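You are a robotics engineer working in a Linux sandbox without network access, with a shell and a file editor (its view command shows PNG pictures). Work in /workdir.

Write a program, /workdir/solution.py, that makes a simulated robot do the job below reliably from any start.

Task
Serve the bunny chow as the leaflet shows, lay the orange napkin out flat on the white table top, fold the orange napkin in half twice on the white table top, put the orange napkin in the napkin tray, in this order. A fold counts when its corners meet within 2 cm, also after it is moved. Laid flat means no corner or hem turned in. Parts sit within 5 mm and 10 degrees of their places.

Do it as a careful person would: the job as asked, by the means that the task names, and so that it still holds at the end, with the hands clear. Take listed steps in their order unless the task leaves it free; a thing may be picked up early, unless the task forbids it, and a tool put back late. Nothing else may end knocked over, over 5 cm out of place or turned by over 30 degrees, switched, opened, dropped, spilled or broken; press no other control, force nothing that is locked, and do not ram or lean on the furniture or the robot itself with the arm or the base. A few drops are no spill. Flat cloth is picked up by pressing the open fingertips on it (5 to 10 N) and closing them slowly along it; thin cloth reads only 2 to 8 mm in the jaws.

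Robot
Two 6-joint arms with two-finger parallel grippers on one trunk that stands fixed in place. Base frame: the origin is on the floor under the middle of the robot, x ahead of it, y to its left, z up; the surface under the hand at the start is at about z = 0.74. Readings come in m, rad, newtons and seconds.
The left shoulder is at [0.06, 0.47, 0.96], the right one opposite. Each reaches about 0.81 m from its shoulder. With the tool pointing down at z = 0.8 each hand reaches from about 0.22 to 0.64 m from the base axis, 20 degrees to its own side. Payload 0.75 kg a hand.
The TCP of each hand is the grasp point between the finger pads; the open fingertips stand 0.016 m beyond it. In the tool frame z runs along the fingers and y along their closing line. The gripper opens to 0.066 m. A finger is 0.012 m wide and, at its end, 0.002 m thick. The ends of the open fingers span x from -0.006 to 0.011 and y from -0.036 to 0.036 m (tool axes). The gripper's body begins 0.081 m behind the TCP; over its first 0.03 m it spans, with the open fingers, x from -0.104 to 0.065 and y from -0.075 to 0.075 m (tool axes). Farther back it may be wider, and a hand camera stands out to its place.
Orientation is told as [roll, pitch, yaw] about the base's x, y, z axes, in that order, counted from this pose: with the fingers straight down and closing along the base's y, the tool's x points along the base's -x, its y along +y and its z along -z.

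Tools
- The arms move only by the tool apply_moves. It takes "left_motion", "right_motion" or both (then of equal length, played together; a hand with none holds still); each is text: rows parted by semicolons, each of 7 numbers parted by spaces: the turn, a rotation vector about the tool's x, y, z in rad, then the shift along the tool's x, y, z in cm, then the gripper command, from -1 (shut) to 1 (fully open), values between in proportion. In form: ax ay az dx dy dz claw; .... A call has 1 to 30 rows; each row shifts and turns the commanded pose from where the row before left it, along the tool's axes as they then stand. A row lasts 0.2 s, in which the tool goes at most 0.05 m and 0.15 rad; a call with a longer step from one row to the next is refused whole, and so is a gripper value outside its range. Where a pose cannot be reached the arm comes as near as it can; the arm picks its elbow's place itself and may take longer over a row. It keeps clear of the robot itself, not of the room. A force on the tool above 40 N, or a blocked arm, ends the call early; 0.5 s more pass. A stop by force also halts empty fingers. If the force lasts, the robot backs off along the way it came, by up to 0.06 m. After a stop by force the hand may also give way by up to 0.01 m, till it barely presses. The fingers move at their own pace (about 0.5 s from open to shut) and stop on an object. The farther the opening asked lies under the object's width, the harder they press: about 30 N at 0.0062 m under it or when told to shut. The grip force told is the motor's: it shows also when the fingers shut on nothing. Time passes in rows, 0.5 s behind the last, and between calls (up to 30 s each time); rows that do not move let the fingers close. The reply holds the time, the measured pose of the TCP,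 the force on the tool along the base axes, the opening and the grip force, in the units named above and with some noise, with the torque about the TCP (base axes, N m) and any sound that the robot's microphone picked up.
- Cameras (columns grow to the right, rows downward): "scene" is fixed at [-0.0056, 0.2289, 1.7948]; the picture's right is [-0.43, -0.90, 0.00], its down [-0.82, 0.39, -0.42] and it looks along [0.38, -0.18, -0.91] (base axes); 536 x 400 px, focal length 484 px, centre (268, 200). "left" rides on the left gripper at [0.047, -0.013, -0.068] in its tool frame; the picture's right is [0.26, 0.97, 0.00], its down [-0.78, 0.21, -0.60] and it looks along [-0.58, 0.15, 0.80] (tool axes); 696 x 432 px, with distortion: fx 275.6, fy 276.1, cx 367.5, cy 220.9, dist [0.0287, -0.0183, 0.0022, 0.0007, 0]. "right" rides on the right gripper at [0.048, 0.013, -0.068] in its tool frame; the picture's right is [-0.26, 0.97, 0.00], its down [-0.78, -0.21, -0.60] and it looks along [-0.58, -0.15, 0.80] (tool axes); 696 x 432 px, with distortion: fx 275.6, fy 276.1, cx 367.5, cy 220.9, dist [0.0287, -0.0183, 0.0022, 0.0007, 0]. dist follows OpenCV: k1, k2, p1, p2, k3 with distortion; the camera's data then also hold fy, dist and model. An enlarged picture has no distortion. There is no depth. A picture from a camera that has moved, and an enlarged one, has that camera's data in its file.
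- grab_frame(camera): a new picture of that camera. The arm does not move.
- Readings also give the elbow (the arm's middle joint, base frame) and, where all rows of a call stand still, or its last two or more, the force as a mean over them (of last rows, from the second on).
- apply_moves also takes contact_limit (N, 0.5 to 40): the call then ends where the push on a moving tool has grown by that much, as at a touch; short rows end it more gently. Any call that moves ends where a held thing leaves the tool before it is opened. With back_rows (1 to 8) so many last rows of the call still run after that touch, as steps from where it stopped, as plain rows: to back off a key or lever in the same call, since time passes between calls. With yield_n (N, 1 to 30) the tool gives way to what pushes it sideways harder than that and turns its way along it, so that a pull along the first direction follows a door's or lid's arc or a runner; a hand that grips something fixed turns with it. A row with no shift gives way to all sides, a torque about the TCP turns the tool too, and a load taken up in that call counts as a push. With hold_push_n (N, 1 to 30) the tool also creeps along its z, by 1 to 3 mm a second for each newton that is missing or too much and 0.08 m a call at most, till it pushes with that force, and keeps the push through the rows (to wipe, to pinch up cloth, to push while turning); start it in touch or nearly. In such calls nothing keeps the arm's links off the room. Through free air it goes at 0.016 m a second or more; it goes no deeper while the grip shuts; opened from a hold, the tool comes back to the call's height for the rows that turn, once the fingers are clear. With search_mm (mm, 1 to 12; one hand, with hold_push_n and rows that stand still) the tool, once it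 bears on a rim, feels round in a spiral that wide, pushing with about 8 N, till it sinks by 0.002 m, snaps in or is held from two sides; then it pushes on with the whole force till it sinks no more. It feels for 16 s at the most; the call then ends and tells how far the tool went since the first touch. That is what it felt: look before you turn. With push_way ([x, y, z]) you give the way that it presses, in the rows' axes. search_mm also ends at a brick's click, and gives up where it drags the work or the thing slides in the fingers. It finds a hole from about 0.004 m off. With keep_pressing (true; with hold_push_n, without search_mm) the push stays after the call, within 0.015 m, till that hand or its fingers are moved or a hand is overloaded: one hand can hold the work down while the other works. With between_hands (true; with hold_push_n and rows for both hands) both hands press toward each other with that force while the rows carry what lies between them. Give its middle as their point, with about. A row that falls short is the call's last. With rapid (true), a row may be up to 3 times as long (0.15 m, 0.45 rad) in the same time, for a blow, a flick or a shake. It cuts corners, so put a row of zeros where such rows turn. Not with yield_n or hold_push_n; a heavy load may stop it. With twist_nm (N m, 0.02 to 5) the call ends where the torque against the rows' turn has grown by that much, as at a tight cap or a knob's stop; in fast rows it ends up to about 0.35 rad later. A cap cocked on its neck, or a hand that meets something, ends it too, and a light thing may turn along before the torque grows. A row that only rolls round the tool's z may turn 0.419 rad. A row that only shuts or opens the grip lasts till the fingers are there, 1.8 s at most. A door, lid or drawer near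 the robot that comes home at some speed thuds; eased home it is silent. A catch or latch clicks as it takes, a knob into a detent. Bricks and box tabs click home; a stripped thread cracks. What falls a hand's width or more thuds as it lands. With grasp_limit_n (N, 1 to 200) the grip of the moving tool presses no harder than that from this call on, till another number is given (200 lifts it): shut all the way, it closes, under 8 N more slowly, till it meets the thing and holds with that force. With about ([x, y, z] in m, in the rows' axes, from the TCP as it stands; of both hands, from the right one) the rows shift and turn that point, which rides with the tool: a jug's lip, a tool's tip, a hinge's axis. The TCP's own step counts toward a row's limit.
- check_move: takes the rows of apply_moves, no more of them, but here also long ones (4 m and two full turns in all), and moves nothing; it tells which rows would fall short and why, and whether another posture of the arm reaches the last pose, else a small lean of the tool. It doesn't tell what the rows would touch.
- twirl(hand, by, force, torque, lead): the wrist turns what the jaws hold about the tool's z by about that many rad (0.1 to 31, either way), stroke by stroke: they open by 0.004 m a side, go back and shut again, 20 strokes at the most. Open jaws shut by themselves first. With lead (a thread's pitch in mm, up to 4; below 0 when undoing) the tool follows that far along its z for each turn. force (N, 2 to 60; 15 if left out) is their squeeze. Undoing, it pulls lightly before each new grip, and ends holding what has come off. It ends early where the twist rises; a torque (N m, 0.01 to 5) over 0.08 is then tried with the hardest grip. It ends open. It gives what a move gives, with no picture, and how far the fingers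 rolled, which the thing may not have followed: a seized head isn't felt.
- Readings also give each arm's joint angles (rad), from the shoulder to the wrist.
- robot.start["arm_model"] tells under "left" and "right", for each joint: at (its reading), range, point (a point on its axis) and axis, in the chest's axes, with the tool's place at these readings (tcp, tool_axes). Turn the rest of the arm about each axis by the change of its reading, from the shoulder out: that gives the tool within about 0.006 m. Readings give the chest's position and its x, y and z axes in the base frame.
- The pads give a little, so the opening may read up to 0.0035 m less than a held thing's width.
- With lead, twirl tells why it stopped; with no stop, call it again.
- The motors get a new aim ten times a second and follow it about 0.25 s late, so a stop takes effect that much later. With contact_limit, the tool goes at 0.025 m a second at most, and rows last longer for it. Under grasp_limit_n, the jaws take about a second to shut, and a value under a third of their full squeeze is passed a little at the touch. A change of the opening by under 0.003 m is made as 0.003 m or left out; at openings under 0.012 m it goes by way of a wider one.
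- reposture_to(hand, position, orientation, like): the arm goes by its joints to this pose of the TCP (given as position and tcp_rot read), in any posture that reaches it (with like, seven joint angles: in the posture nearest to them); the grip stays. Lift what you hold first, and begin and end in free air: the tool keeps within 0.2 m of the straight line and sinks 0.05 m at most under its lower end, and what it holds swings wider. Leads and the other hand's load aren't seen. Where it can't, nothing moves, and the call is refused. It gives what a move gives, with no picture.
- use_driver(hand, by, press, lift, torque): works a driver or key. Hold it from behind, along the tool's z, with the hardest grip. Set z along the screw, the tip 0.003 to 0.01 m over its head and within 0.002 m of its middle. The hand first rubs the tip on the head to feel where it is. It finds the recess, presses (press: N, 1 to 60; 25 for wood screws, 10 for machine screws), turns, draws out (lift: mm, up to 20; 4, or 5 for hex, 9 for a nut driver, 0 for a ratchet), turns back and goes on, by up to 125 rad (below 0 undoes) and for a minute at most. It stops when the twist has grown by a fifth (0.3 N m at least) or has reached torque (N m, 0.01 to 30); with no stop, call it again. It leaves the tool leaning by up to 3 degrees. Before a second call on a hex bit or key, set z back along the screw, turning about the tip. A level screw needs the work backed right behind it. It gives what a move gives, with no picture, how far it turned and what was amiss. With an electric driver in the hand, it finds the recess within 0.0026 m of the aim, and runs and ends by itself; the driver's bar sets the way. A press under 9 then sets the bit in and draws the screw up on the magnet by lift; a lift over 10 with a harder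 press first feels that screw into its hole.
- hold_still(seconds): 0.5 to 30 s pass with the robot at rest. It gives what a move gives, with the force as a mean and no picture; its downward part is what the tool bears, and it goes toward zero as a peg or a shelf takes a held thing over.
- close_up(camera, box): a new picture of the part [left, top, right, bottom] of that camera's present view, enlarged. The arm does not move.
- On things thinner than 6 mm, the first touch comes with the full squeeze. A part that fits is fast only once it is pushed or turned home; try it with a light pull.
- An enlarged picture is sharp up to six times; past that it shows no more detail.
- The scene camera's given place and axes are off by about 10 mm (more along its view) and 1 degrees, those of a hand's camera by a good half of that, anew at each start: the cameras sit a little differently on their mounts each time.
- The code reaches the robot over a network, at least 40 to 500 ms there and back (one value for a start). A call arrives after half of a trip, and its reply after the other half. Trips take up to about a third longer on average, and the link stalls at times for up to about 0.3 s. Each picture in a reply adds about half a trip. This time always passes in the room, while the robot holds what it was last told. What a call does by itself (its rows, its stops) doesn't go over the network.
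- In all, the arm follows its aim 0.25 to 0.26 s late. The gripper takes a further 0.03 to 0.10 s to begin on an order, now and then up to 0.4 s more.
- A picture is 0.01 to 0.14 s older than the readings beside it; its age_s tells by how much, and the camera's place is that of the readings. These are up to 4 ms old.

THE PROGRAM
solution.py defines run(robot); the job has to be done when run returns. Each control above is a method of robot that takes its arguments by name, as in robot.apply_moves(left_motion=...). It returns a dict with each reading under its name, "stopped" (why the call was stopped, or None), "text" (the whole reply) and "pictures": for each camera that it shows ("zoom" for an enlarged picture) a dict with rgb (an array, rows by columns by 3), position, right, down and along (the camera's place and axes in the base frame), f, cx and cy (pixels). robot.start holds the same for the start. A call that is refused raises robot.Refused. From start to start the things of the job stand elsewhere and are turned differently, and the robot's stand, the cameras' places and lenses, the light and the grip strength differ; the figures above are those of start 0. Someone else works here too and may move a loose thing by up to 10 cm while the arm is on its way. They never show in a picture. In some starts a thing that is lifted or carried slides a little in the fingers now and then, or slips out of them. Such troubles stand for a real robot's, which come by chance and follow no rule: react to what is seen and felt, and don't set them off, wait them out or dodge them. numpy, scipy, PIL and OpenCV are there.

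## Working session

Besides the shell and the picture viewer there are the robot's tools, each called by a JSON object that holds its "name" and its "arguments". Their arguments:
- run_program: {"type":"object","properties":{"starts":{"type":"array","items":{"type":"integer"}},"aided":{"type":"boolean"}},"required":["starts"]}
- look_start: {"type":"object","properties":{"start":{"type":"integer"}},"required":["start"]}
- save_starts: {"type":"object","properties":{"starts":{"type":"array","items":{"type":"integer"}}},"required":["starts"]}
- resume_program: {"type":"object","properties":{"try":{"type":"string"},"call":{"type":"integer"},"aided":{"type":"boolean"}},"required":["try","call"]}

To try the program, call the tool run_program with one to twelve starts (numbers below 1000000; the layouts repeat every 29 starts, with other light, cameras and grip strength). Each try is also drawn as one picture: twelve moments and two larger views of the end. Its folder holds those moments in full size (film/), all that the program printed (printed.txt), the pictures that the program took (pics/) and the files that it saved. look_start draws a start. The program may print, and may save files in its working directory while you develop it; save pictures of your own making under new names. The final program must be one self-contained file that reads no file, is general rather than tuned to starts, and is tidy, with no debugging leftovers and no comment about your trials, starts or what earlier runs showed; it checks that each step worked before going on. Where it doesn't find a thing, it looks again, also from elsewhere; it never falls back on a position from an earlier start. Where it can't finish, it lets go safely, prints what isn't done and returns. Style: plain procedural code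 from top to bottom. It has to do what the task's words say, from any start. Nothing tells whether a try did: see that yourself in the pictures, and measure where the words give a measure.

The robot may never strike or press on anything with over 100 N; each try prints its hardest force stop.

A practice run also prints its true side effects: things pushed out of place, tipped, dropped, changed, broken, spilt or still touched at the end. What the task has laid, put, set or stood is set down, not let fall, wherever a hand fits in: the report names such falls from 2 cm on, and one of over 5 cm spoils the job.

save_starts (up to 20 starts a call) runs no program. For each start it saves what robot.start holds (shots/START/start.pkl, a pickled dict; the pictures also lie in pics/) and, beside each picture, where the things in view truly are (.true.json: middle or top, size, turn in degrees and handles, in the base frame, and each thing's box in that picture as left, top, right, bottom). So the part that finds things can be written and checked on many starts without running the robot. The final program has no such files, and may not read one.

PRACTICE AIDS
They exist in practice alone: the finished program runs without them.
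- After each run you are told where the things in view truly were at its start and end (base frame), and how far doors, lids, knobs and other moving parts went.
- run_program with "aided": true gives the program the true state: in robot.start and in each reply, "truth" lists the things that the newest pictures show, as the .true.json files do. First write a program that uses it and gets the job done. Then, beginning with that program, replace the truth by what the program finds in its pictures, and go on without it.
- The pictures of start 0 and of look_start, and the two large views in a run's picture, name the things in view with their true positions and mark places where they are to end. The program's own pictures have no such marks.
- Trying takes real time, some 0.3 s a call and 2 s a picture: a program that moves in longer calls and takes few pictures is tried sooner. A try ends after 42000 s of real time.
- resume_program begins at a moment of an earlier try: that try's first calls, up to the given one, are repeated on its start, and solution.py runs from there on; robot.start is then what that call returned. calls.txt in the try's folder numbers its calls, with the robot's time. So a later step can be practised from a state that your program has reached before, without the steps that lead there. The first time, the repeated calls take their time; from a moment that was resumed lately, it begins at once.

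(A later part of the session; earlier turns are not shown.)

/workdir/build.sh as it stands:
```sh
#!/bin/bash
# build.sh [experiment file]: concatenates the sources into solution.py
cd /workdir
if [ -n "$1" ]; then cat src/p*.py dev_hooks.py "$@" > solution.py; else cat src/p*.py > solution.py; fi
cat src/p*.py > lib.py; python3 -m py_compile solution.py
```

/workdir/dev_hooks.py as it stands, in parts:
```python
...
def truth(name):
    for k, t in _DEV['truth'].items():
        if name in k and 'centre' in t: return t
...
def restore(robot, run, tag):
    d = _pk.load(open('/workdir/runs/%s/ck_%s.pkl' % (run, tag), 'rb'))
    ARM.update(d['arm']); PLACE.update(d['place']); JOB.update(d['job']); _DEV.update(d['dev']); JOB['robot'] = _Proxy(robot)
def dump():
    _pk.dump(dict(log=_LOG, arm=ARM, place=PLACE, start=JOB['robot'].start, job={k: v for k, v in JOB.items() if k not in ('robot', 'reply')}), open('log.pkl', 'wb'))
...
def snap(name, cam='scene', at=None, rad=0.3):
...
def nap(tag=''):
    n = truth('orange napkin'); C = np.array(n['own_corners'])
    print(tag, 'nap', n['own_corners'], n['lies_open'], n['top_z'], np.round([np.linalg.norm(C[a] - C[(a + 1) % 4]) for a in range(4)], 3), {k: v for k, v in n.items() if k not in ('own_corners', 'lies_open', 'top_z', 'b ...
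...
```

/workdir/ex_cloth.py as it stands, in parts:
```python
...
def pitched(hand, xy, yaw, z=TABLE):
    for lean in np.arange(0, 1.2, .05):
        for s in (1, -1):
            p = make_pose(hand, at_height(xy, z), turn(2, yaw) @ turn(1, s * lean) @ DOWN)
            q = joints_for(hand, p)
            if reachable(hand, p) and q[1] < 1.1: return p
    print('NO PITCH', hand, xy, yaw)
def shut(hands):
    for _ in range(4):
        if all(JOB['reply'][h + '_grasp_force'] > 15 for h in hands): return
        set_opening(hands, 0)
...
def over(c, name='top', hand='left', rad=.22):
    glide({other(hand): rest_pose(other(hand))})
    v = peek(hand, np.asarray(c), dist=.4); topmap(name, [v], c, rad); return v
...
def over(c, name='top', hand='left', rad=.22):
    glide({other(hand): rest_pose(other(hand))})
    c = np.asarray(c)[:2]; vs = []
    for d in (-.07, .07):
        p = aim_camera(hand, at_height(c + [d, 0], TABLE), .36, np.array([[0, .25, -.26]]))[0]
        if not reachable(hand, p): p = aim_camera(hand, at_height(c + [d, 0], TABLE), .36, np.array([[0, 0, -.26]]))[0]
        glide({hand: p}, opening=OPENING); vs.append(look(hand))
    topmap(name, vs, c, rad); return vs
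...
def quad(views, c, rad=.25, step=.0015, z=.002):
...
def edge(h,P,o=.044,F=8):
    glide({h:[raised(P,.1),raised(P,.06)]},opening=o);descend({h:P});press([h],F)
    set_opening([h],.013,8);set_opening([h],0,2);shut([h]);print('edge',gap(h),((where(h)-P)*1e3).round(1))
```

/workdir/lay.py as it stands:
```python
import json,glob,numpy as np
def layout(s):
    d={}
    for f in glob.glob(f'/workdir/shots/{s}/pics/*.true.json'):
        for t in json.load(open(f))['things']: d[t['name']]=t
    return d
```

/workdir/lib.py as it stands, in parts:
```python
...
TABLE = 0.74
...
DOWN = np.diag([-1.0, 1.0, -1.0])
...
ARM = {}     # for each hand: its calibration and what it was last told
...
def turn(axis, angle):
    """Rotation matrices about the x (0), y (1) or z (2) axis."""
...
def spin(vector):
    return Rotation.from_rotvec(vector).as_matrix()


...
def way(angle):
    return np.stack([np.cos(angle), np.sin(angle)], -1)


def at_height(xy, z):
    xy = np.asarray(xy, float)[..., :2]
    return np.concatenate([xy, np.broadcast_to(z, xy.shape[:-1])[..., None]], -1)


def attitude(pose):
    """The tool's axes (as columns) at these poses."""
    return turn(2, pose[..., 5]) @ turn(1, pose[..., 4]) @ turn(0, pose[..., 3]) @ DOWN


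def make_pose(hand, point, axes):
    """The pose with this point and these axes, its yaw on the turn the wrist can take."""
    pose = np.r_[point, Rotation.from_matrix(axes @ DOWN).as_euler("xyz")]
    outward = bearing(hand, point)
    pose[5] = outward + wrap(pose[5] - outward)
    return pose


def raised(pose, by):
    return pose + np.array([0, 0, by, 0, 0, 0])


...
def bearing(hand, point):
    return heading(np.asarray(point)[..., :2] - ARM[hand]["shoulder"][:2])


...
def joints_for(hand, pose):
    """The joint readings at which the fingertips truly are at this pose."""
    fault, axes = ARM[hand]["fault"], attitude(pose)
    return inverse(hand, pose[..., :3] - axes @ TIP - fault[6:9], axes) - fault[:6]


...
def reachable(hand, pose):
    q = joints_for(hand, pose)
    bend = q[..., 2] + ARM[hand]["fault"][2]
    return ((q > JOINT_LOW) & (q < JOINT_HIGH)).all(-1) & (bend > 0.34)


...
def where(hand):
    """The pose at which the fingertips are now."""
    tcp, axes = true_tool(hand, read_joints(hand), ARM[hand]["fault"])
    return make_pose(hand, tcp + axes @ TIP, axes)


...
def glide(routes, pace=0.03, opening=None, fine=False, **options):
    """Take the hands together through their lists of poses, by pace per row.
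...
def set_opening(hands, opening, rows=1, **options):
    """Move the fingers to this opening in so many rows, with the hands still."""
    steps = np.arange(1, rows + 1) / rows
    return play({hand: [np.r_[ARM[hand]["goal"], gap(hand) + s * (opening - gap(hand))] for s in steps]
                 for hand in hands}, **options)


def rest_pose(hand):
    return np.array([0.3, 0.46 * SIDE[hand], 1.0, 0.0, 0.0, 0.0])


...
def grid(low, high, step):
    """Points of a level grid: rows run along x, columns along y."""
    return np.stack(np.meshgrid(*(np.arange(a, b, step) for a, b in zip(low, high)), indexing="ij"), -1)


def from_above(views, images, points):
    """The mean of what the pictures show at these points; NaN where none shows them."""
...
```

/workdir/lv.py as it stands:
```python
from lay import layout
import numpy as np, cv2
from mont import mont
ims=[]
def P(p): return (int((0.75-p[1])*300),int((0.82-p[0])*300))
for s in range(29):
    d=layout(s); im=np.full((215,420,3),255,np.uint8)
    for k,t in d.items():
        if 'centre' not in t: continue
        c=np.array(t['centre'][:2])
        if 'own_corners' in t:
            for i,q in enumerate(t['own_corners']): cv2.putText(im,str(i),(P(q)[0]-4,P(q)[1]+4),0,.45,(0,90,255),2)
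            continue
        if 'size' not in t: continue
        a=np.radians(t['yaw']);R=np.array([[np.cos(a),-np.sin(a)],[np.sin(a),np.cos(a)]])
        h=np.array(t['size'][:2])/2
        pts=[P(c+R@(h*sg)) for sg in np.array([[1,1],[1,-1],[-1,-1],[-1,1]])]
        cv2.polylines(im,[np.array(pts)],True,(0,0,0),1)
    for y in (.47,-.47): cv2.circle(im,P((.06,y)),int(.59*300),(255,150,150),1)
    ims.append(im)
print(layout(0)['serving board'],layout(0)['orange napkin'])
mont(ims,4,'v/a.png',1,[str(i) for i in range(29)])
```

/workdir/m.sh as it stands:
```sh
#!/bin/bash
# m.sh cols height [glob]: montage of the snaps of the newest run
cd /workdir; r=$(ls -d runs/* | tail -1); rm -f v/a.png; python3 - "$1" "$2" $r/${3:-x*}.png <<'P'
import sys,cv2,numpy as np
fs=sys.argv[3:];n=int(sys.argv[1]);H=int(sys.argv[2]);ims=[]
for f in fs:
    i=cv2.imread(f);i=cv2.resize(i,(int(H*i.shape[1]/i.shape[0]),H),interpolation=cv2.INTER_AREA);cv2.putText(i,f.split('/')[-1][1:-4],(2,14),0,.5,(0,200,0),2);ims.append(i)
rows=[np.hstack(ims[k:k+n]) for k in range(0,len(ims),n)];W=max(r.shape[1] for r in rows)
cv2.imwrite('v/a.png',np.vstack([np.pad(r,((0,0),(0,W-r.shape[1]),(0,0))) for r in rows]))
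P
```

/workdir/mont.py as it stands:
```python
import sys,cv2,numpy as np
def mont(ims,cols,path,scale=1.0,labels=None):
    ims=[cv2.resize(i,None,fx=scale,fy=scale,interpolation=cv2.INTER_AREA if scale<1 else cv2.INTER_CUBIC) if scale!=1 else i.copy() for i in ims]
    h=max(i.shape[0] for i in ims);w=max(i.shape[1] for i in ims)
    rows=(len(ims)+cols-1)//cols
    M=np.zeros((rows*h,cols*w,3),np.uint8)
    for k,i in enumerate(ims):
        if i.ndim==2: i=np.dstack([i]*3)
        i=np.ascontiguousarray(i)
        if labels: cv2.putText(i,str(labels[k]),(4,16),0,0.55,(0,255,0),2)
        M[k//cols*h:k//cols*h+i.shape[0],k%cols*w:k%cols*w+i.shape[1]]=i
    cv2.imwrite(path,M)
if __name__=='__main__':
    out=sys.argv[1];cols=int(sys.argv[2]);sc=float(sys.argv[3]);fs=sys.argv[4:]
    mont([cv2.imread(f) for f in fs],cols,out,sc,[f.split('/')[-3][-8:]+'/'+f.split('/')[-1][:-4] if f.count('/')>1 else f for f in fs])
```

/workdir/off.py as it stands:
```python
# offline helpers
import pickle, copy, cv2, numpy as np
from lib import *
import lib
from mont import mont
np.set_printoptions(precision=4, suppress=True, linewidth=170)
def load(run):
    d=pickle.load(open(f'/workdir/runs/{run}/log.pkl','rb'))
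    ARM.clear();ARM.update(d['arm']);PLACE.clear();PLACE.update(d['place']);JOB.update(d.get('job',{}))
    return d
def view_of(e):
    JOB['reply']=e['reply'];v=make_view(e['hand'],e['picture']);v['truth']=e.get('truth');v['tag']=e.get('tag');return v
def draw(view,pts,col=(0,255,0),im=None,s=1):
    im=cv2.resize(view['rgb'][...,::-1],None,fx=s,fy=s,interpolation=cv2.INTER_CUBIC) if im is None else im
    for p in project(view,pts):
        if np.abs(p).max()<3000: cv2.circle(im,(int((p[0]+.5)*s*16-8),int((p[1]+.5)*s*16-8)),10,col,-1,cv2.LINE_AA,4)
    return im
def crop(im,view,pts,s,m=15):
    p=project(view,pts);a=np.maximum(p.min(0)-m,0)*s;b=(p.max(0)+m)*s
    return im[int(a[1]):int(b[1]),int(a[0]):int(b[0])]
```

{"name": "resume_program", "arguments": {"try": "031_start22", "call": 245, "aided": true}}

```text
start 22: the program ran to its end; ended at 428 s after 59 calls; force stops 0; side effects: none; picture: runs/038_start22/film.png
truly, at the start (base frame, m): serving board middle [0.325, -0.299, 0.748], turned -81.0 degrees; curry-filled loaf middle [0.277, -0.521, 0.77], turned -167.0 degrees; bread plug middle [0.429, -0.491, 0.752], turned 92.0 degrees; sambal spoon middle [0.514, -0.201, 0.746], turned 0.0 degrees; carrot sambal dish middle [0.568, -0.402, 0.756], turned 98.0 degrees; chutney dish middle [0.485, -0.295, 0.756], turned -160.0 degrees; raita dish middle [0.476, -0.378, 0.756], turned -80.0 degrees; orange napkin middle [0.421, 0.041, 0.76], its own corners [[0.404, 0.067, 0.74], [0.37, 0.008, 0.746], [0.425, -0.1, 0.746], [0.503, 0.092, 0.741]], 31% lying open; white table top top [0.506, -0.06, 0.74], turned -90.0 degrees; tray top [0.304, 0.348, 0.745], turned -91.0 degrees; leaflet middle [0.705, -0.26, 0.873], turned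 -90.0 degrees; napkin tray middle [0.304, 0.348, 0.754], turned -91.0 degrees
truly, at the end (base frame, m): serving board middle [0.325, -0.299, 0.748], turned -81.0 degrees; curry-filled loaf middle [0.277, -0.521, 0.77], turned -167.0 degrees; bread plug middle [0.429, -0.491, 0.752], turned 92.0 degrees; sambal spoon middle [0.514, -0.201, 0.746], turned 0.0 degrees; carrot sambal dish middle [0.568, -0.402, 0.756], turned 98.0 degrees; chutney dish middle [0.485, -0.295, 0.756], turned -160.0 degrees; raita dish middle [0.476, -0.378, 0.756], turned -80.0 degrees; orange napkin middle [0.301, 0.341, 0.75], its own corners [[0.23, 0.291, 0.754], [0.226, 0.274, 0.753], [0.218, 0.296, 0.748], [0.23, 0.282, 0.746]], 26% lying open; white table top top [0.506, -0.06, 0.74], turned -90.0 degrees; tray top [0.304, 0.348, 0.745], turned -91.0 degrees; napkin tray middle [0.304, 0.348, 0.754], turned -91.0 degrees
   [251] stop: stopped in row 8 (left hand): the held thing left the tool; the commanded pose is now the measured one [('stopped in row 8 (left hand)', 'the held thing left the tool; the commanded pose is now the measured one')]
edge 0.0083 [  3.6  -5.3   3.2 -17.4  -9.9   0.5]
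 nap [[0.287, 0.208, 0.741], [0.285, 0.211, 0.742], [0.319, -0.069, 0.742], [0.33, -0.074, 0.741]] 0.47 0.771 [0.004 0.282 0.012 0.285] {}
 nap [[0.342, -0.017, 0.794], [0.334, -0.032, 0.76], [0.315, -0.067, 0.744], [0.327, -0.073, 0.741]] 0.25 0.794 [0.038 0.043 0.014 0.079] {}
checkpoint pre call 265 time 385.9
 nap [[0.343, -0.042, 0.783], [0.341, -0.035, 0.768], [0.315, -0.066, 0.743], [0.328, -0.073, 0.741]] 0.25 0.79 [0.017 0.048 0.015 0.054] {}
 nap [[0.339, -0.062, 0.772], [0.347, -0.059, 0.776], [0.315, -0.066, 0.743], [0.327, -0.072, 0.741]] 0.25 0.777 [0.009 0.046 0.014 0.035] {}
 nap [[0.339, -0.062, 0.773], [0.347, -0.059, 0.776], [0.315, -0.066, 0.743], [0.327, -0.072, 0.741]] 0.25 0.778 [0.009 0.046 0.014 0.036] {}
   [276] stop: None [('left hand out of reach, approached as far as the arm can', 'row 5 (row 5: the arm is stretched; short by 0.009 m and 0.0 rad)')]
quad [[0.4255, 0.094], [0.289, 0.055], [0.313, -0.068], [0.4405, -0.0485]] [0.142 0.125 0.129 0.143] area 0.22
checkpoint f2 call 277 time 396.4
[0.3573 0.0745] [-0.2747  0.9615]
edge 0.0094 [  1.6  -3.    2.5 -11.8  -3.3   2.2]
 nap [[0.331, -0.055, 0.764], [0.339, -0.065, 0.772], [0.312, -0.056, 0.742], [0.326, -0.062, 0.741]] 0.23 0.774 [0.015 0.041 0.015 0.025] {}
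[ 0.3055  0.3465 -0.024 ]
 nap [[0.242, 0.144, 0.761], [0.245, 0.13, 0.767], [0.226, 0.15, 0.742], [0.238, 0.14, 0.741]] 0.2 0.819 [0.016 0.037 0.016 0.021] {}
 nap [[0.235, 0.223, 0.765], [0.233, 0.208, 0.753], [0.224, 0.232, 0.756], [0.236, 0.227, 0.744]] 0.22 0.822 [0.019 0.026 0.018 0.021] {}
 nap [[0.23, 0.292, 0.755], [0.226, 0.275, 0.754], [0.218, 0.296, 0.748], [0.23, 0.282, 0.746]] 0.25 0.777 [0.017 0.023 0.019 0.013] {}
 nap [[0.23, 0.291, 0.754], [0.226, 0.274, 0.753], [0.218, 0.296, 0.748], [0.23, 0.282, 0.746]] 0.26 0.772 [0.017 0.024 0.019 0.012] {}
```

```bash
cd /workdir; ./m.sh 4 250
```

```text
(no output)
```

View /workdir/v/a.png

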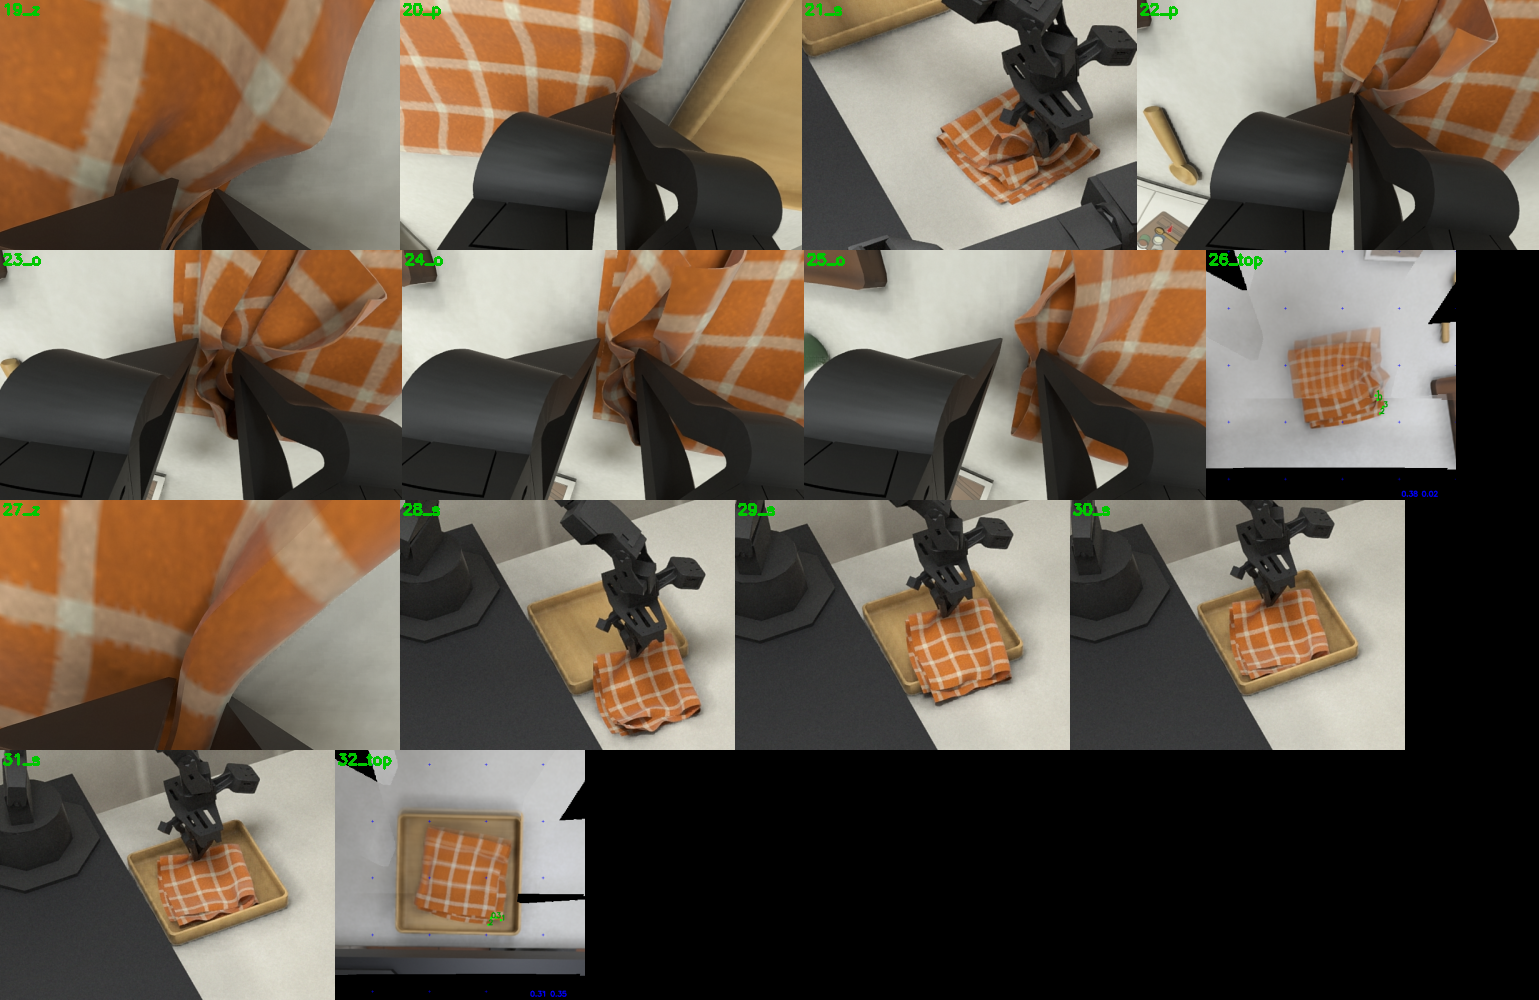

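```bash
cd /workdir; cat >> ex_cloth.py <<'E'
_play=play
def squeeze(hands,o,rows=8):
    keep={h:(ARM[h]['goal'].copy(),ARM[h]['lead'].copy()) for h in hands}
    set_opening(hands,.013,rows);set_opening(hands,0,2);shut(hands)
E
cat > e3.py <<'E'
def run(robot):
    restore(robot,'031_start22','f1')
    try:
        m=np.array([.383,.02,.75]);h='left'
        C=nap();Q=quad(over(m),m);c=Q.mean(0);print(c)
        P=pitched(h,c,0);print(P)
        edge(h,P,o=.064,F=13);snap('p',h);nap()
        for z in(.04,.1,.17):
            glide({h:raised(P,z)},pace=.015);snap('s',at=m,rad=.2);nap()
        snap('p',h)
    finally: dump()
E
./build.sh ex_cloth.py e3.py
```

```text
(no output)
```

{"name": "resume_program", "arguments": {"try": "031_start22", "call": 245, "aided": true}}

```text
start 22: the program ran to its end; ended at 389 s after 28 calls; force stops 0; side effects: bc napkin is still touched; picture: runs/039_start22/film.png
truly, at the start (base frame, m): serving board middle [0.325, -0.299, 0.748], turned -81.0 degrees; curry-filled loaf middle [0.277, -0.521, 0.77], turned -167.0 degrees; bread plug middle [0.429, -0.491, 0.752], turned 92.0 degrees; sambal spoon middle [0.514, -0.201, 0.746], turned 0.0 degrees; carrot sambal dish middle [0.568, -0.402, 0.756], turned 98.0 degrees; chutney dish middle [0.485, -0.295, 0.756], turned -160.0 degrees; raita dish middle [0.476, -0.378, 0.756], turned -80.0 degrees; orange napkin middle [0.421, 0.041, 0.76], its own corners [[0.404, 0.067, 0.74], [0.37, 0.008, 0.746], [0.425, -0.1, 0.746], [0.503, 0.092, 0.741]], 31% lying open; white table top top [0.506, -0.06, 0.74], turned -90.0 degrees; tray top [0.304, 0.348, 0.745], turned -91.0 degrees; leaflet middle [0.705, -0.26, 0.873], turned -90.0 degrees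; napkin tray middle [0.304, 0.348, 0.754], turned -91.0 degrees
truly, at the end (base frame, m): serving board middle [0.325, -0.299, 0.748], turned -81.0 degrees; curry-filled loaf middle [0.277, -0.521, 0.77], turned -167.0 degrees; bread plug middle [0.429, -0.491, 0.752], turned 92.0 degrees; sambal spoon middle [0.514, -0.201, 0.746], turned 0.0 degrees; carrot sambal dish middle [0.568, -0.402, 0.756], turned 98.0 degrees; chutney dish middle [0.485, -0.295, 0.756], turned -160.0 degrees; raita dish middle [0.476, -0.378, 0.756], turned -80.0 degrees; orange napkin middle [0.385, -0.02, 0.827], its own corners [[0.31, 0.0, 0.776], [0.317, -0.007, 0.784], [0.332, -0.034, 0.762], [0.344, -0.036, 0.746]], 10% lying open; white table top top [0.506, -0.06, 0.74], turned -90.0 degrees; tray top [0.304, 0.348, 0.745], turned -91.0 degrees; leaflet middle [0.705, -0.26, 0.873], turned -90.0 degrees; napkin tray middle [0.304, 0.348, 0.754], turned -91.0 degrees
 nap [[0.33, 0.119, 0.745], [0.323, 0.106, 0.741], [0.338, -0.169, 0.741], [0.339, -0.163, 0.741]] 0.5 0.755 [0.015 0.275 0.006 0.282] {}
quad [[0.463, 0.121], [0.3295, 0.115], [0.3325, -0.167], [0.4675, -0.173]] [0.134 0.282 0.135 0.294] area 0.456
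[ 0.3981 -0.026 ]
[ 0.3981 -0.026   0.74    0.     -0.25    0.    ]
edge 0.0077 [  2.   -3.7   3.3  -5.9 -15.7  -1.8]
 nap [[0.318, 0.074, 0.745], [0.316, 0.064, 0.742], [0.331, -0.141, 0.741], [0.332, -0.135, 0.741]] 0.38 0.788 [0.011 0.206 0.006 0.21 ] {}
 nap [[0.305, 0.079, 0.745], [0.303, 0.068, 0.742], [0.329, -0.142, 0.741], [0.33, -0.136, 0.741]] 0.39 0.792 [0.012 0.212 0.006 0.216] {}
 nap [[0.304, 0.044, 0.744], [0.304, 0.033, 0.742], [0.323, -0.109, 0.741], [0.327, -0.102, 0.741]] 0.3 0.839 [0.011 0.143 0.008 0.148] {}
 nap [[0.31, 0.003, 0.777], [0.317, -0.004, 0.784], [0.334, -0.031, 0.761], [0.345, -0.029, 0.745]] 0.1 0.908 [0.012 0.039 0.02  0.057] {}
```

```bash
cd /workdir; ./m.sh 3 250
```

```text
(no output)
```

View /workdir/v/a.png

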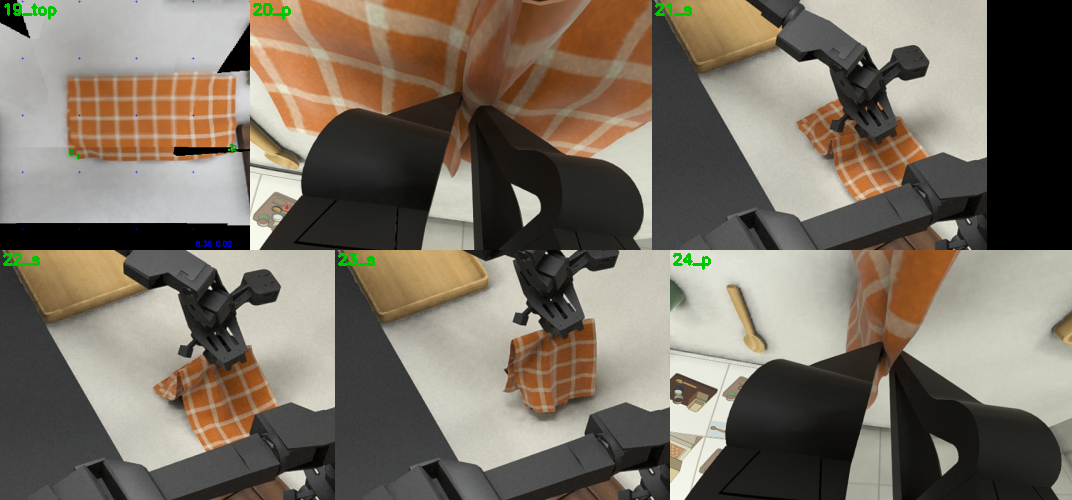

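```bash
cd /workdir; ./m.sh 3 400 'x2[123]*'
```

```text
(no output)
```

View /workdir/v/a.png

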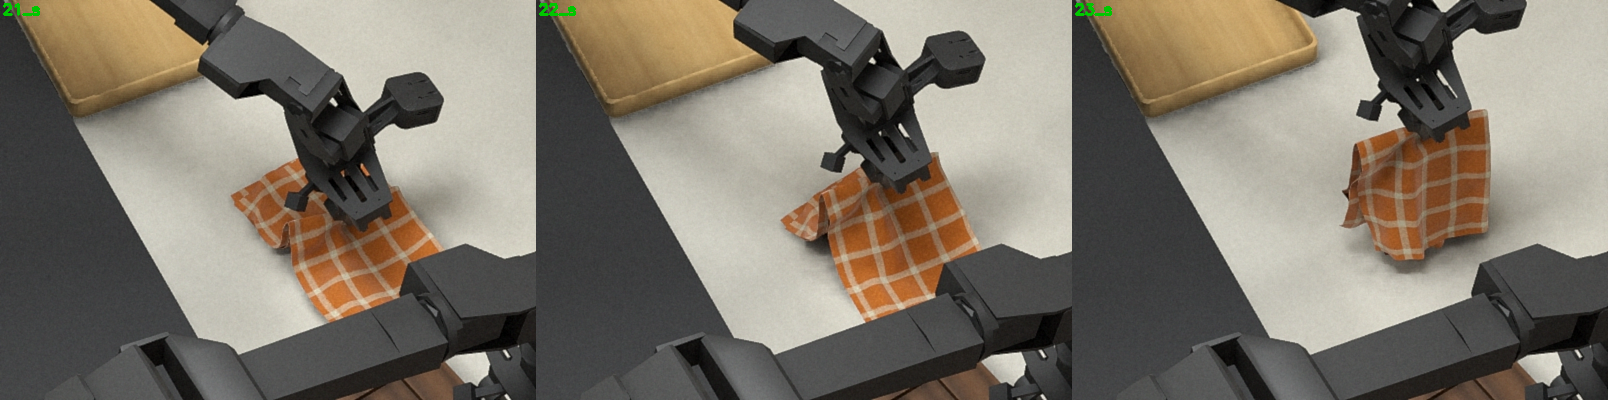

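```bash
cd /workdir; cat >> ex_cloth.py <<'E'
def nap(tag=''):
    n = truth('orange napkin'); C = np.array(n['own_corners'])
    print(tag, (C*1000).round().astype(int).tolist(), 'open', n['lies_open'], 'top', n['top_z'], 'd01,12,23,30,02,13', [int(round(1000*np.linalg.norm(C[a] - C[b]))) for a,b in ((0,1),(1,2),(2,3),(3,0),(0,2),(1,3))]); return C
def go(h,x,y,z,yaw=0,pace=.015,**o):
    p=make_pose(h,[x,y,TABLE+z],turn(2,yaw)@DOWN)
    while not (reachable(h,p) and joints_for(h,p)[2]>.42): p=make_pose(h,p[:3],spin(np.r_[way(bearing(h,p) - np.pi / 2), 0] * .03)@attitude(p))
    return p
E
cat > e3.py <<'E'
def run(robot):
    restore(robot,'031_start22','f1')
    try:
        m=np.array([.383,.02,.75]);h='right'
        glide({'left':rest_pose('left')})
        c=np.array([.378,-.026])
        P=pitched(h,c,0);print(P)
        edge(h,P,o=.064,F=13);snap('p',h);nap()
        for z in(.06,.17):
            glide({h:go(h,*c,z)},pace=.015);snap('s',at=m,rad=.2);nap()
        snap('p',h)
        glide({h:go(h,c[0],c[1]+.05,.16)},pace=.015)
        glide({h:[go(h,c[0],c[1]+.05-.14*np.sin(f),.01+.12*np.cos(f)) for f in np.linspace(0,np.pi/2,6)]},pace=.015);nap();snap('s',at=m,rad=.2)
        set_opening([h],.024,2);glide({h:go(h,c[0],c[1]-.105,.012)});glide({h:go(h,c[0],c[1]-.105,.1)});nap()
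        quad(over(m),m)
    finally: dump()
E
./build.sh ex_cloth.py e3.py
```

```text
(no output)
```

{"name": "resume_program", "arguments": {"try": "031_start22", "call": 245, "aided": true}}

```text
start 22: the program ran to its end; ended at 407 s after 27 calls; force stops 0; side effects: none; picture: runs/040_start22/film.png
truly, at the start (base frame, m): serving board middle [0.325, -0.299, 0.748], turned -81.0 degrees; curry-filled loaf middle [0.277, -0.521, 0.77], turned -167.0 degrees; bread plug middle [0.429, -0.491, 0.752], turned 92.0 degrees; sambal spoon middle [0.514, -0.201, 0.746], turned 0.0 degrees; carrot sambal dish middle [0.568, -0.402, 0.756], turned 98.0 degrees; chutney dish middle [0.485, -0.295, 0.756], turned -160.0 degrees; raita dish middle [0.476, -0.378, 0.756], turned -80.0 degrees; orange napkin middle [0.421, 0.041, 0.76], its own corners [[0.404, 0.067, 0.74], [0.37, 0.008, 0.746], [0.425, -0.1, 0.746], [0.503, 0.092, 0.741]], 31% lying open; white table top top [0.506, -0.06, 0.74], turned -90.0 degrees; tray top [0.304, 0.348, 0.745], turned -91.0 degrees; leaflet middle [0.705, -0.26, 0.873], turned -90.0 degrees; napkin tray middle [0.304, 0.348, 0.754], turned -91.0 degrees
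truly, at the end (base frame, m): serving board middle [0.325, -0.299, 0.748], turned -81.0 degrees; curry-filled loaf middle [0.277, -0.521, 0.77], turned -167.0 degrees; bread plug middle [0.429, -0.491, 0.752], turned 92.0 degrees; sambal spoon middle [0.514, -0.201, 0.746], turned 0.0 degrees; carrot sambal dish middle [0.568, -0.402, 0.756], turned 98.0 degrees; chutney dish middle [0.485, -0.295, 0.756], turned -160.0 degrees; raita dish middle [0.476, -0.378, 0.756], turned -80.0 degrees; orange napkin middle [0.392, -0.064, 0.747], its own corners [[0.314, 0.002, 0.744], [0.32, -0.014, 0.743], [0.32, -0.015, 0.741], [0.33, -0.003, 0.741]], 26% lying open; white table top top [0.506, -0.06, 0.74], turned -90.0 degrees; tray top [0.304, 0.348, 0.745], turned -91.0 degrees; napkin tray middle [0.304, 0.348, 0.754], turned -91.0 degrees
[ 0.378 -0.026  0.74   0.     0.     0.   ]
edge 0.0086 [ 2.8  1.5  0.1  7.3  0.  -5.3]
 [[324, 102, 745], [325, 88, 742], [337, -141, 741], [337, -134, 741]] open 0.43 top 0.765 d01,12,23,30,02,13 [14, 229, 7, 236, 243, 222]
 [[319, 82, 746], [318, 63, 742], [332, -146, 741], [332, -140, 741]] open 0.39 top 0.802 d01,12,23,30,02,13 [19, 209, 6, 222, 228, 203]
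 [[324, -21, 762], [331, -29, 781], [329, -43, 762], [336, -41, 762]] open 0.09 top 0.907 d01,12,23,30,02,13 [22, 24, 7, 23, 23, 23]
 [[315, 7, 745], [321, -9, 743], [320, -15, 741], [330, -4, 741]] open 0.23 top 0.78 d01,12,23,30,02,13 [17, 6, 15, 19, 23, 10]
 [[314, 2, 744], [320, -14, 743], [320, -15, 741], [330, -3, 741]] open 0.26 top 0.776 d01,12,23,30,02,13 [17, 2, 16, 17, 18, 15]
quad [[0.4465, 0.013], [0.313, -0.0005], [0.334, -0.158], [0.4795, -0.1295]] [0.134 0.159 0.148 0.146] area 0.262
```

```bash
cd /workdir; ./m.sh 3 280
```

```text
(no output)
```

View /workdir/v/a.png

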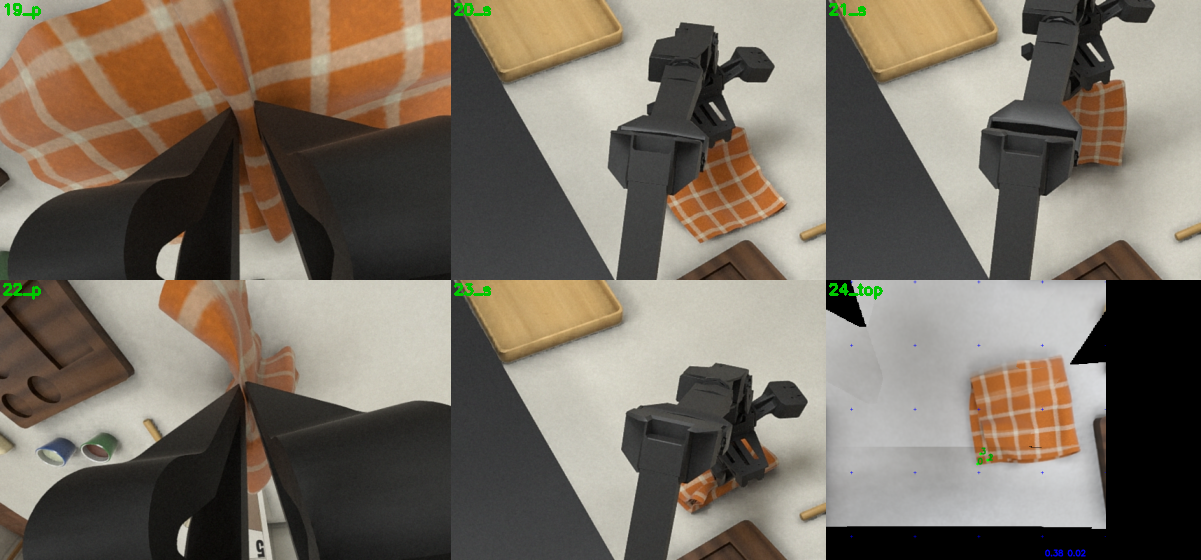

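```bash
cd /workdir; python3 - <<'E'
from lay import *
print('s  tab(near,yc,yaw) board(x,y,yaw) bedge tray(x,y,yaw) tedge gap  leaf(front,ymin,ymax) nap c2 c3')
def box(t):
    a=np.radians(t['yaw']);R=np.array([[np.cos(a),-np.sin(a)],[np.sin(a),np.cos(a)]]);h=np.array(t['size'][:2])/2
    return np.array([t['centre'][:2]+R@(h*sg) for sg in np.array([[1,1],[1,-1],[-1,-1],[-1,1]])])
for s in range(29):
    d=layout(s);t=d.get('white table top');b=d['serving board'];r=d['napkin tray'];l=d['leaflet'];n=d['orange napkin']
    B,R,L=box(b),box(r),box(l)
    print(s,('%.2f %5.2f %3d'%(t['top'][0]-.32,t['top'][1],t['yaw'])) if t else '   -      -  -','| %.2f %5.2f %4d %5.2f'%(*b['centre'][:2],b['yaw'],B[:,1].max()),'| %.2f %.2f %4d %.2f | %.2f'%(*r['centre'][:2],r['yaw'],R[:,1].min(),R[:,1].min()-B[:,1].max()),'| %.2f %5.2f %5.2f'%(L[:,0].min(),L[:,1].min(),L[:,1].max()),'|',np.round(n['own_corners'][2][:2],2),np.round(n['own_corners'][3][:2],2))
E
python3 lv.py >/dev/null
```

```text
s  tab(near,yc,yaw) board(x,y,yaw) bedge tray(x,y,yaw) tedge gap  leaf(front,ymin,ymax) nap c2 c3
0    -      -  - | 0.29 -0.21  -93 -0.09 | 0.39 0.43  -78 0.31 | 0.40 | 0.61 -0.38  0.05 | [0.51 0.05] [0.53 0.26]
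1 0.24  0.04 -90 | 0.34 -0.17  -96 -0.05 | 0.38 0.40  -88 0.29 | 0.34 | 0.67 -0.36  0.06 | [0.5  0.05] [0.57 0.29]
2 0.19  0.04 -90 | 0.31 -0.22   91 -0.11 | 0.35 0.46  -79 0.34 | 0.45 | 0.61 -0.36  0.06 | [0.44 0.05] [0.52 0.22]
3 0.14  0.04 -90 | 0.26 -0.20  -91 -0.08 | 0.36 0.44 -117 0.30 | 0.38 | 0.55 -0.34  0.09 | [0.41 0.06] [0.43 0.27]
4 0.19 -0.01 -90 | 0.31 -0.23  -90 -0.11 | 0.45 0.35  -73 0.22 | 0.33 | 0.61 -0.37  0.06 | [ 0.43 -0.03] [0.57 0.16]Traceback (most recent call last):
  File "<stdin>", line 7, in <module>
KeyError: 'leaflet'
```

View /workdir/v/a.png

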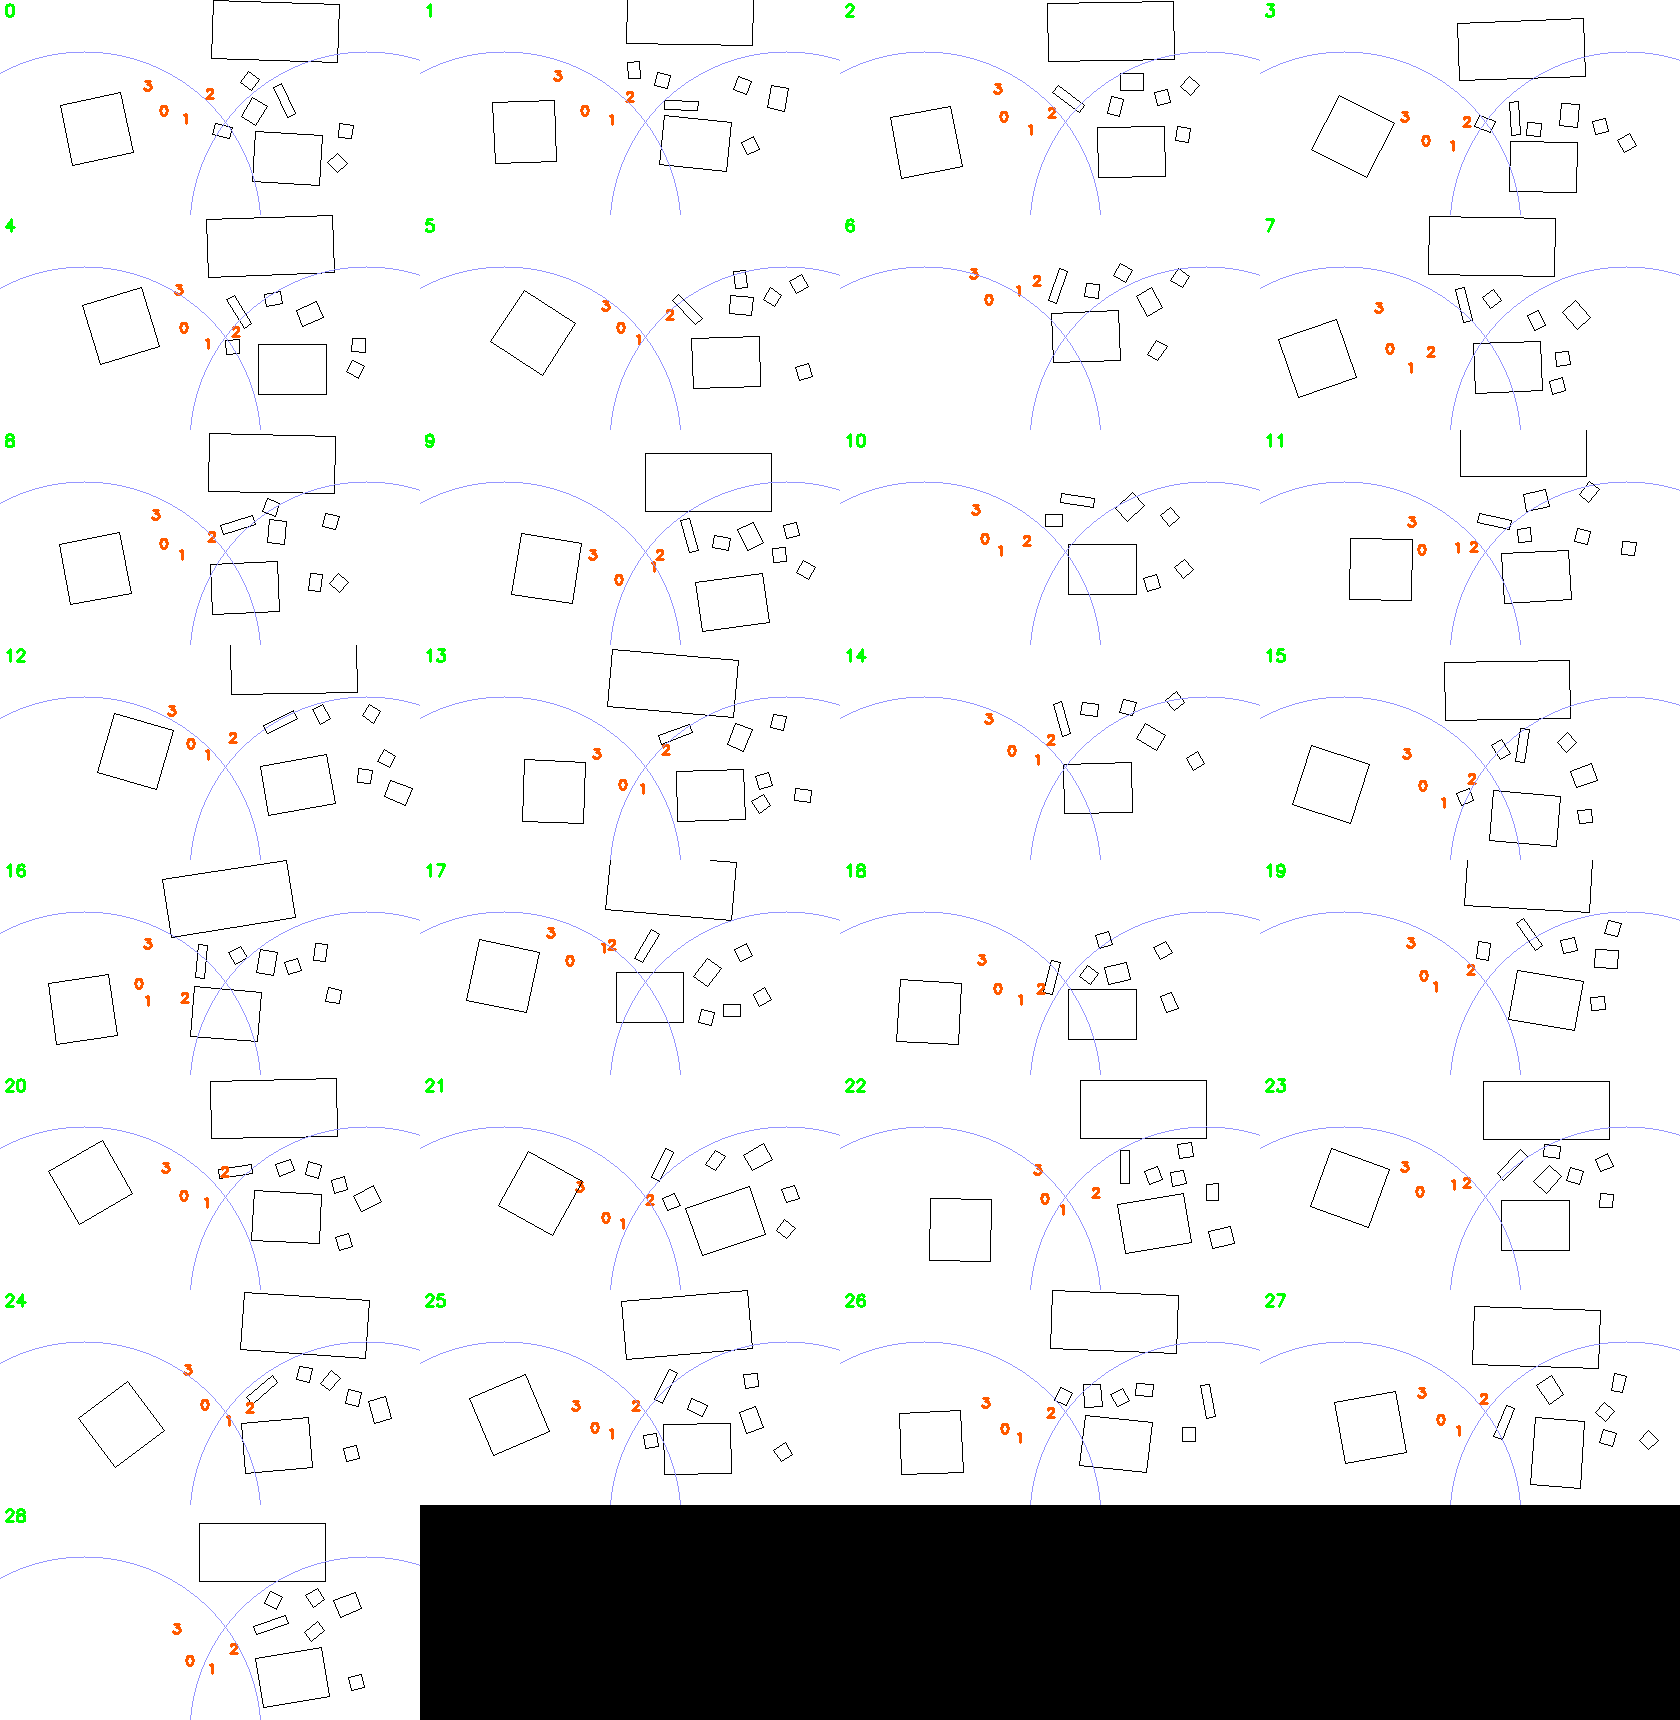

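```bash
cd /workdir; cat > t11.py <<'E'
from off import *
import sys
ims=[]
for run in ('010_start4','010_start13'):
    d=load(run);vs=[view_of(e) for e in d['log']]
    pts=at_height(grid((.05,-.8),(.9,.8),.0018),TABLE)
    im=np.dstack([from_above(vs[:6],[np.where(v['free'],v['rgb'][...,k]/v['white'][k]*200,np.nan).astype(np.float32) for v in vs[:6]],pts) for k in (2,1,0)])
    ims.append(np.clip(np.nan_to_num(im),0,255).astype(np.uint8)[::-1,::-1])
    if run=='010_start4': side=np.vstack([cv2.resize(vs[k]['rgb'][...,::-1],None,fx=.75,fy=.73) for k in (1,3,5)])
im=np.vstack(ims);h=min(len(im),len(side))
cv2.imwrite('v/a.png',np.hstack([im[:h],side[:h]]))
E
python3 t11.py
```

```text
(no output)
```

View /workdir/v/a.png

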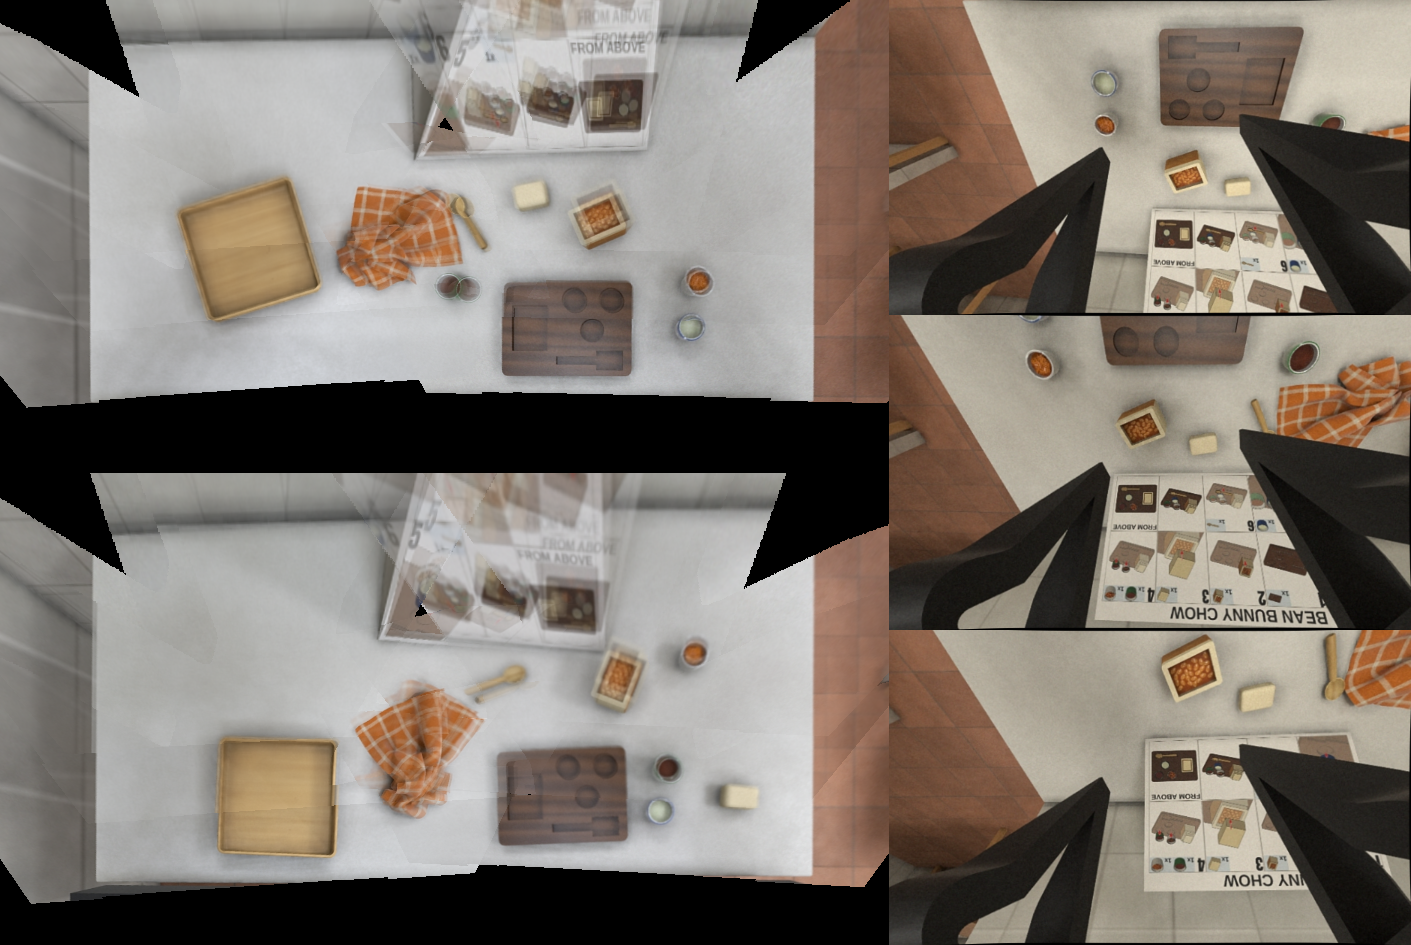

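```bash
cd /workdir; python3 - <<'E'
import pickle
d=pickle.load(open('runs/007_start8/log.pkl','rb'))
print(type(d), list(d.keys()) if isinstance(d,dict) else len(d))
L=d['log'] if isinstance(d,dict) else d
print(len(L),[ (k,type(v).__name__) for k,v in L[0].items()]); print([e.get('tag') for e in L])
E
ls runs/007_start8 runs/007_start8/pics | head -70 | tr '\n' ' '
```

```text
<class 'tuple'> 3
3 [('stopped', 'NoneType'), ('text', 'str'), ('time', 'float'), ('left_position', 'list'), ('left_tcp_rot', 'list'), ('left_wrist_force', 'list'), ('left_torque', 'list'), ('left_finger_gap', 'float'), ('left_grasp_force', 'float'), ('left_joint angles', 'list'), ('left_elbow', 'list'), ('right_position', 'list'), ('right_tcp_rot', 'list'), ('right_wrist_force', 'list'), ('right_torque', 'list'), ('right_finger_gap', 'float'), ('right_grasp_force', 'float'), ('right_joint angles', 'list'), ('right_elbow', 'list'), ('chest position', 'list'), ('chest axes', 'list'), ('truth', 'list'), ('pictures', 'dict'), ('arm_model', 'dict')]
runs/007_start8: calls.txt film film.png log.pkl pics printed.txt solution.py x01_right.png x02_right.png x03_right.png x04_right.png x05_right.png x06_right.png x07_right.png x08_right.png x09_right.png x10_right.png x11_right.png x12_right.png x13_right.png x14_right.png x15_right.png x16_right.png x17_left.png x18_left.png x19_left.png x20_left.png x21_left.png x22_left.png x23_left.png x24_left.png x25_left.png x26_left.png x27_left.png x28_left.png x29_left.png x30_left.png x31_left.png x32_left.png x33_left.png  runs/007_start8/pics: 000_left.json 000_left.png 000_right.json 000_right.png 000_scene.json 000_scene.png 004_right.json 004_right.png 006_right.json 006_right.png 009_right.json 009_right.png 011_right.json 011_right.png 014_right.json 014_right.png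 016_right.json 016_right.png 019_right.json 019_right.png 021_right.json 021_right.png 023_right.json 023_right.png 026_right.json 026_right.png 028_right.json Traceback (most recent call last):
  File "<stdin>", line 5, in <module>
AttributeError: 'list' object has no attribute 'get'
```

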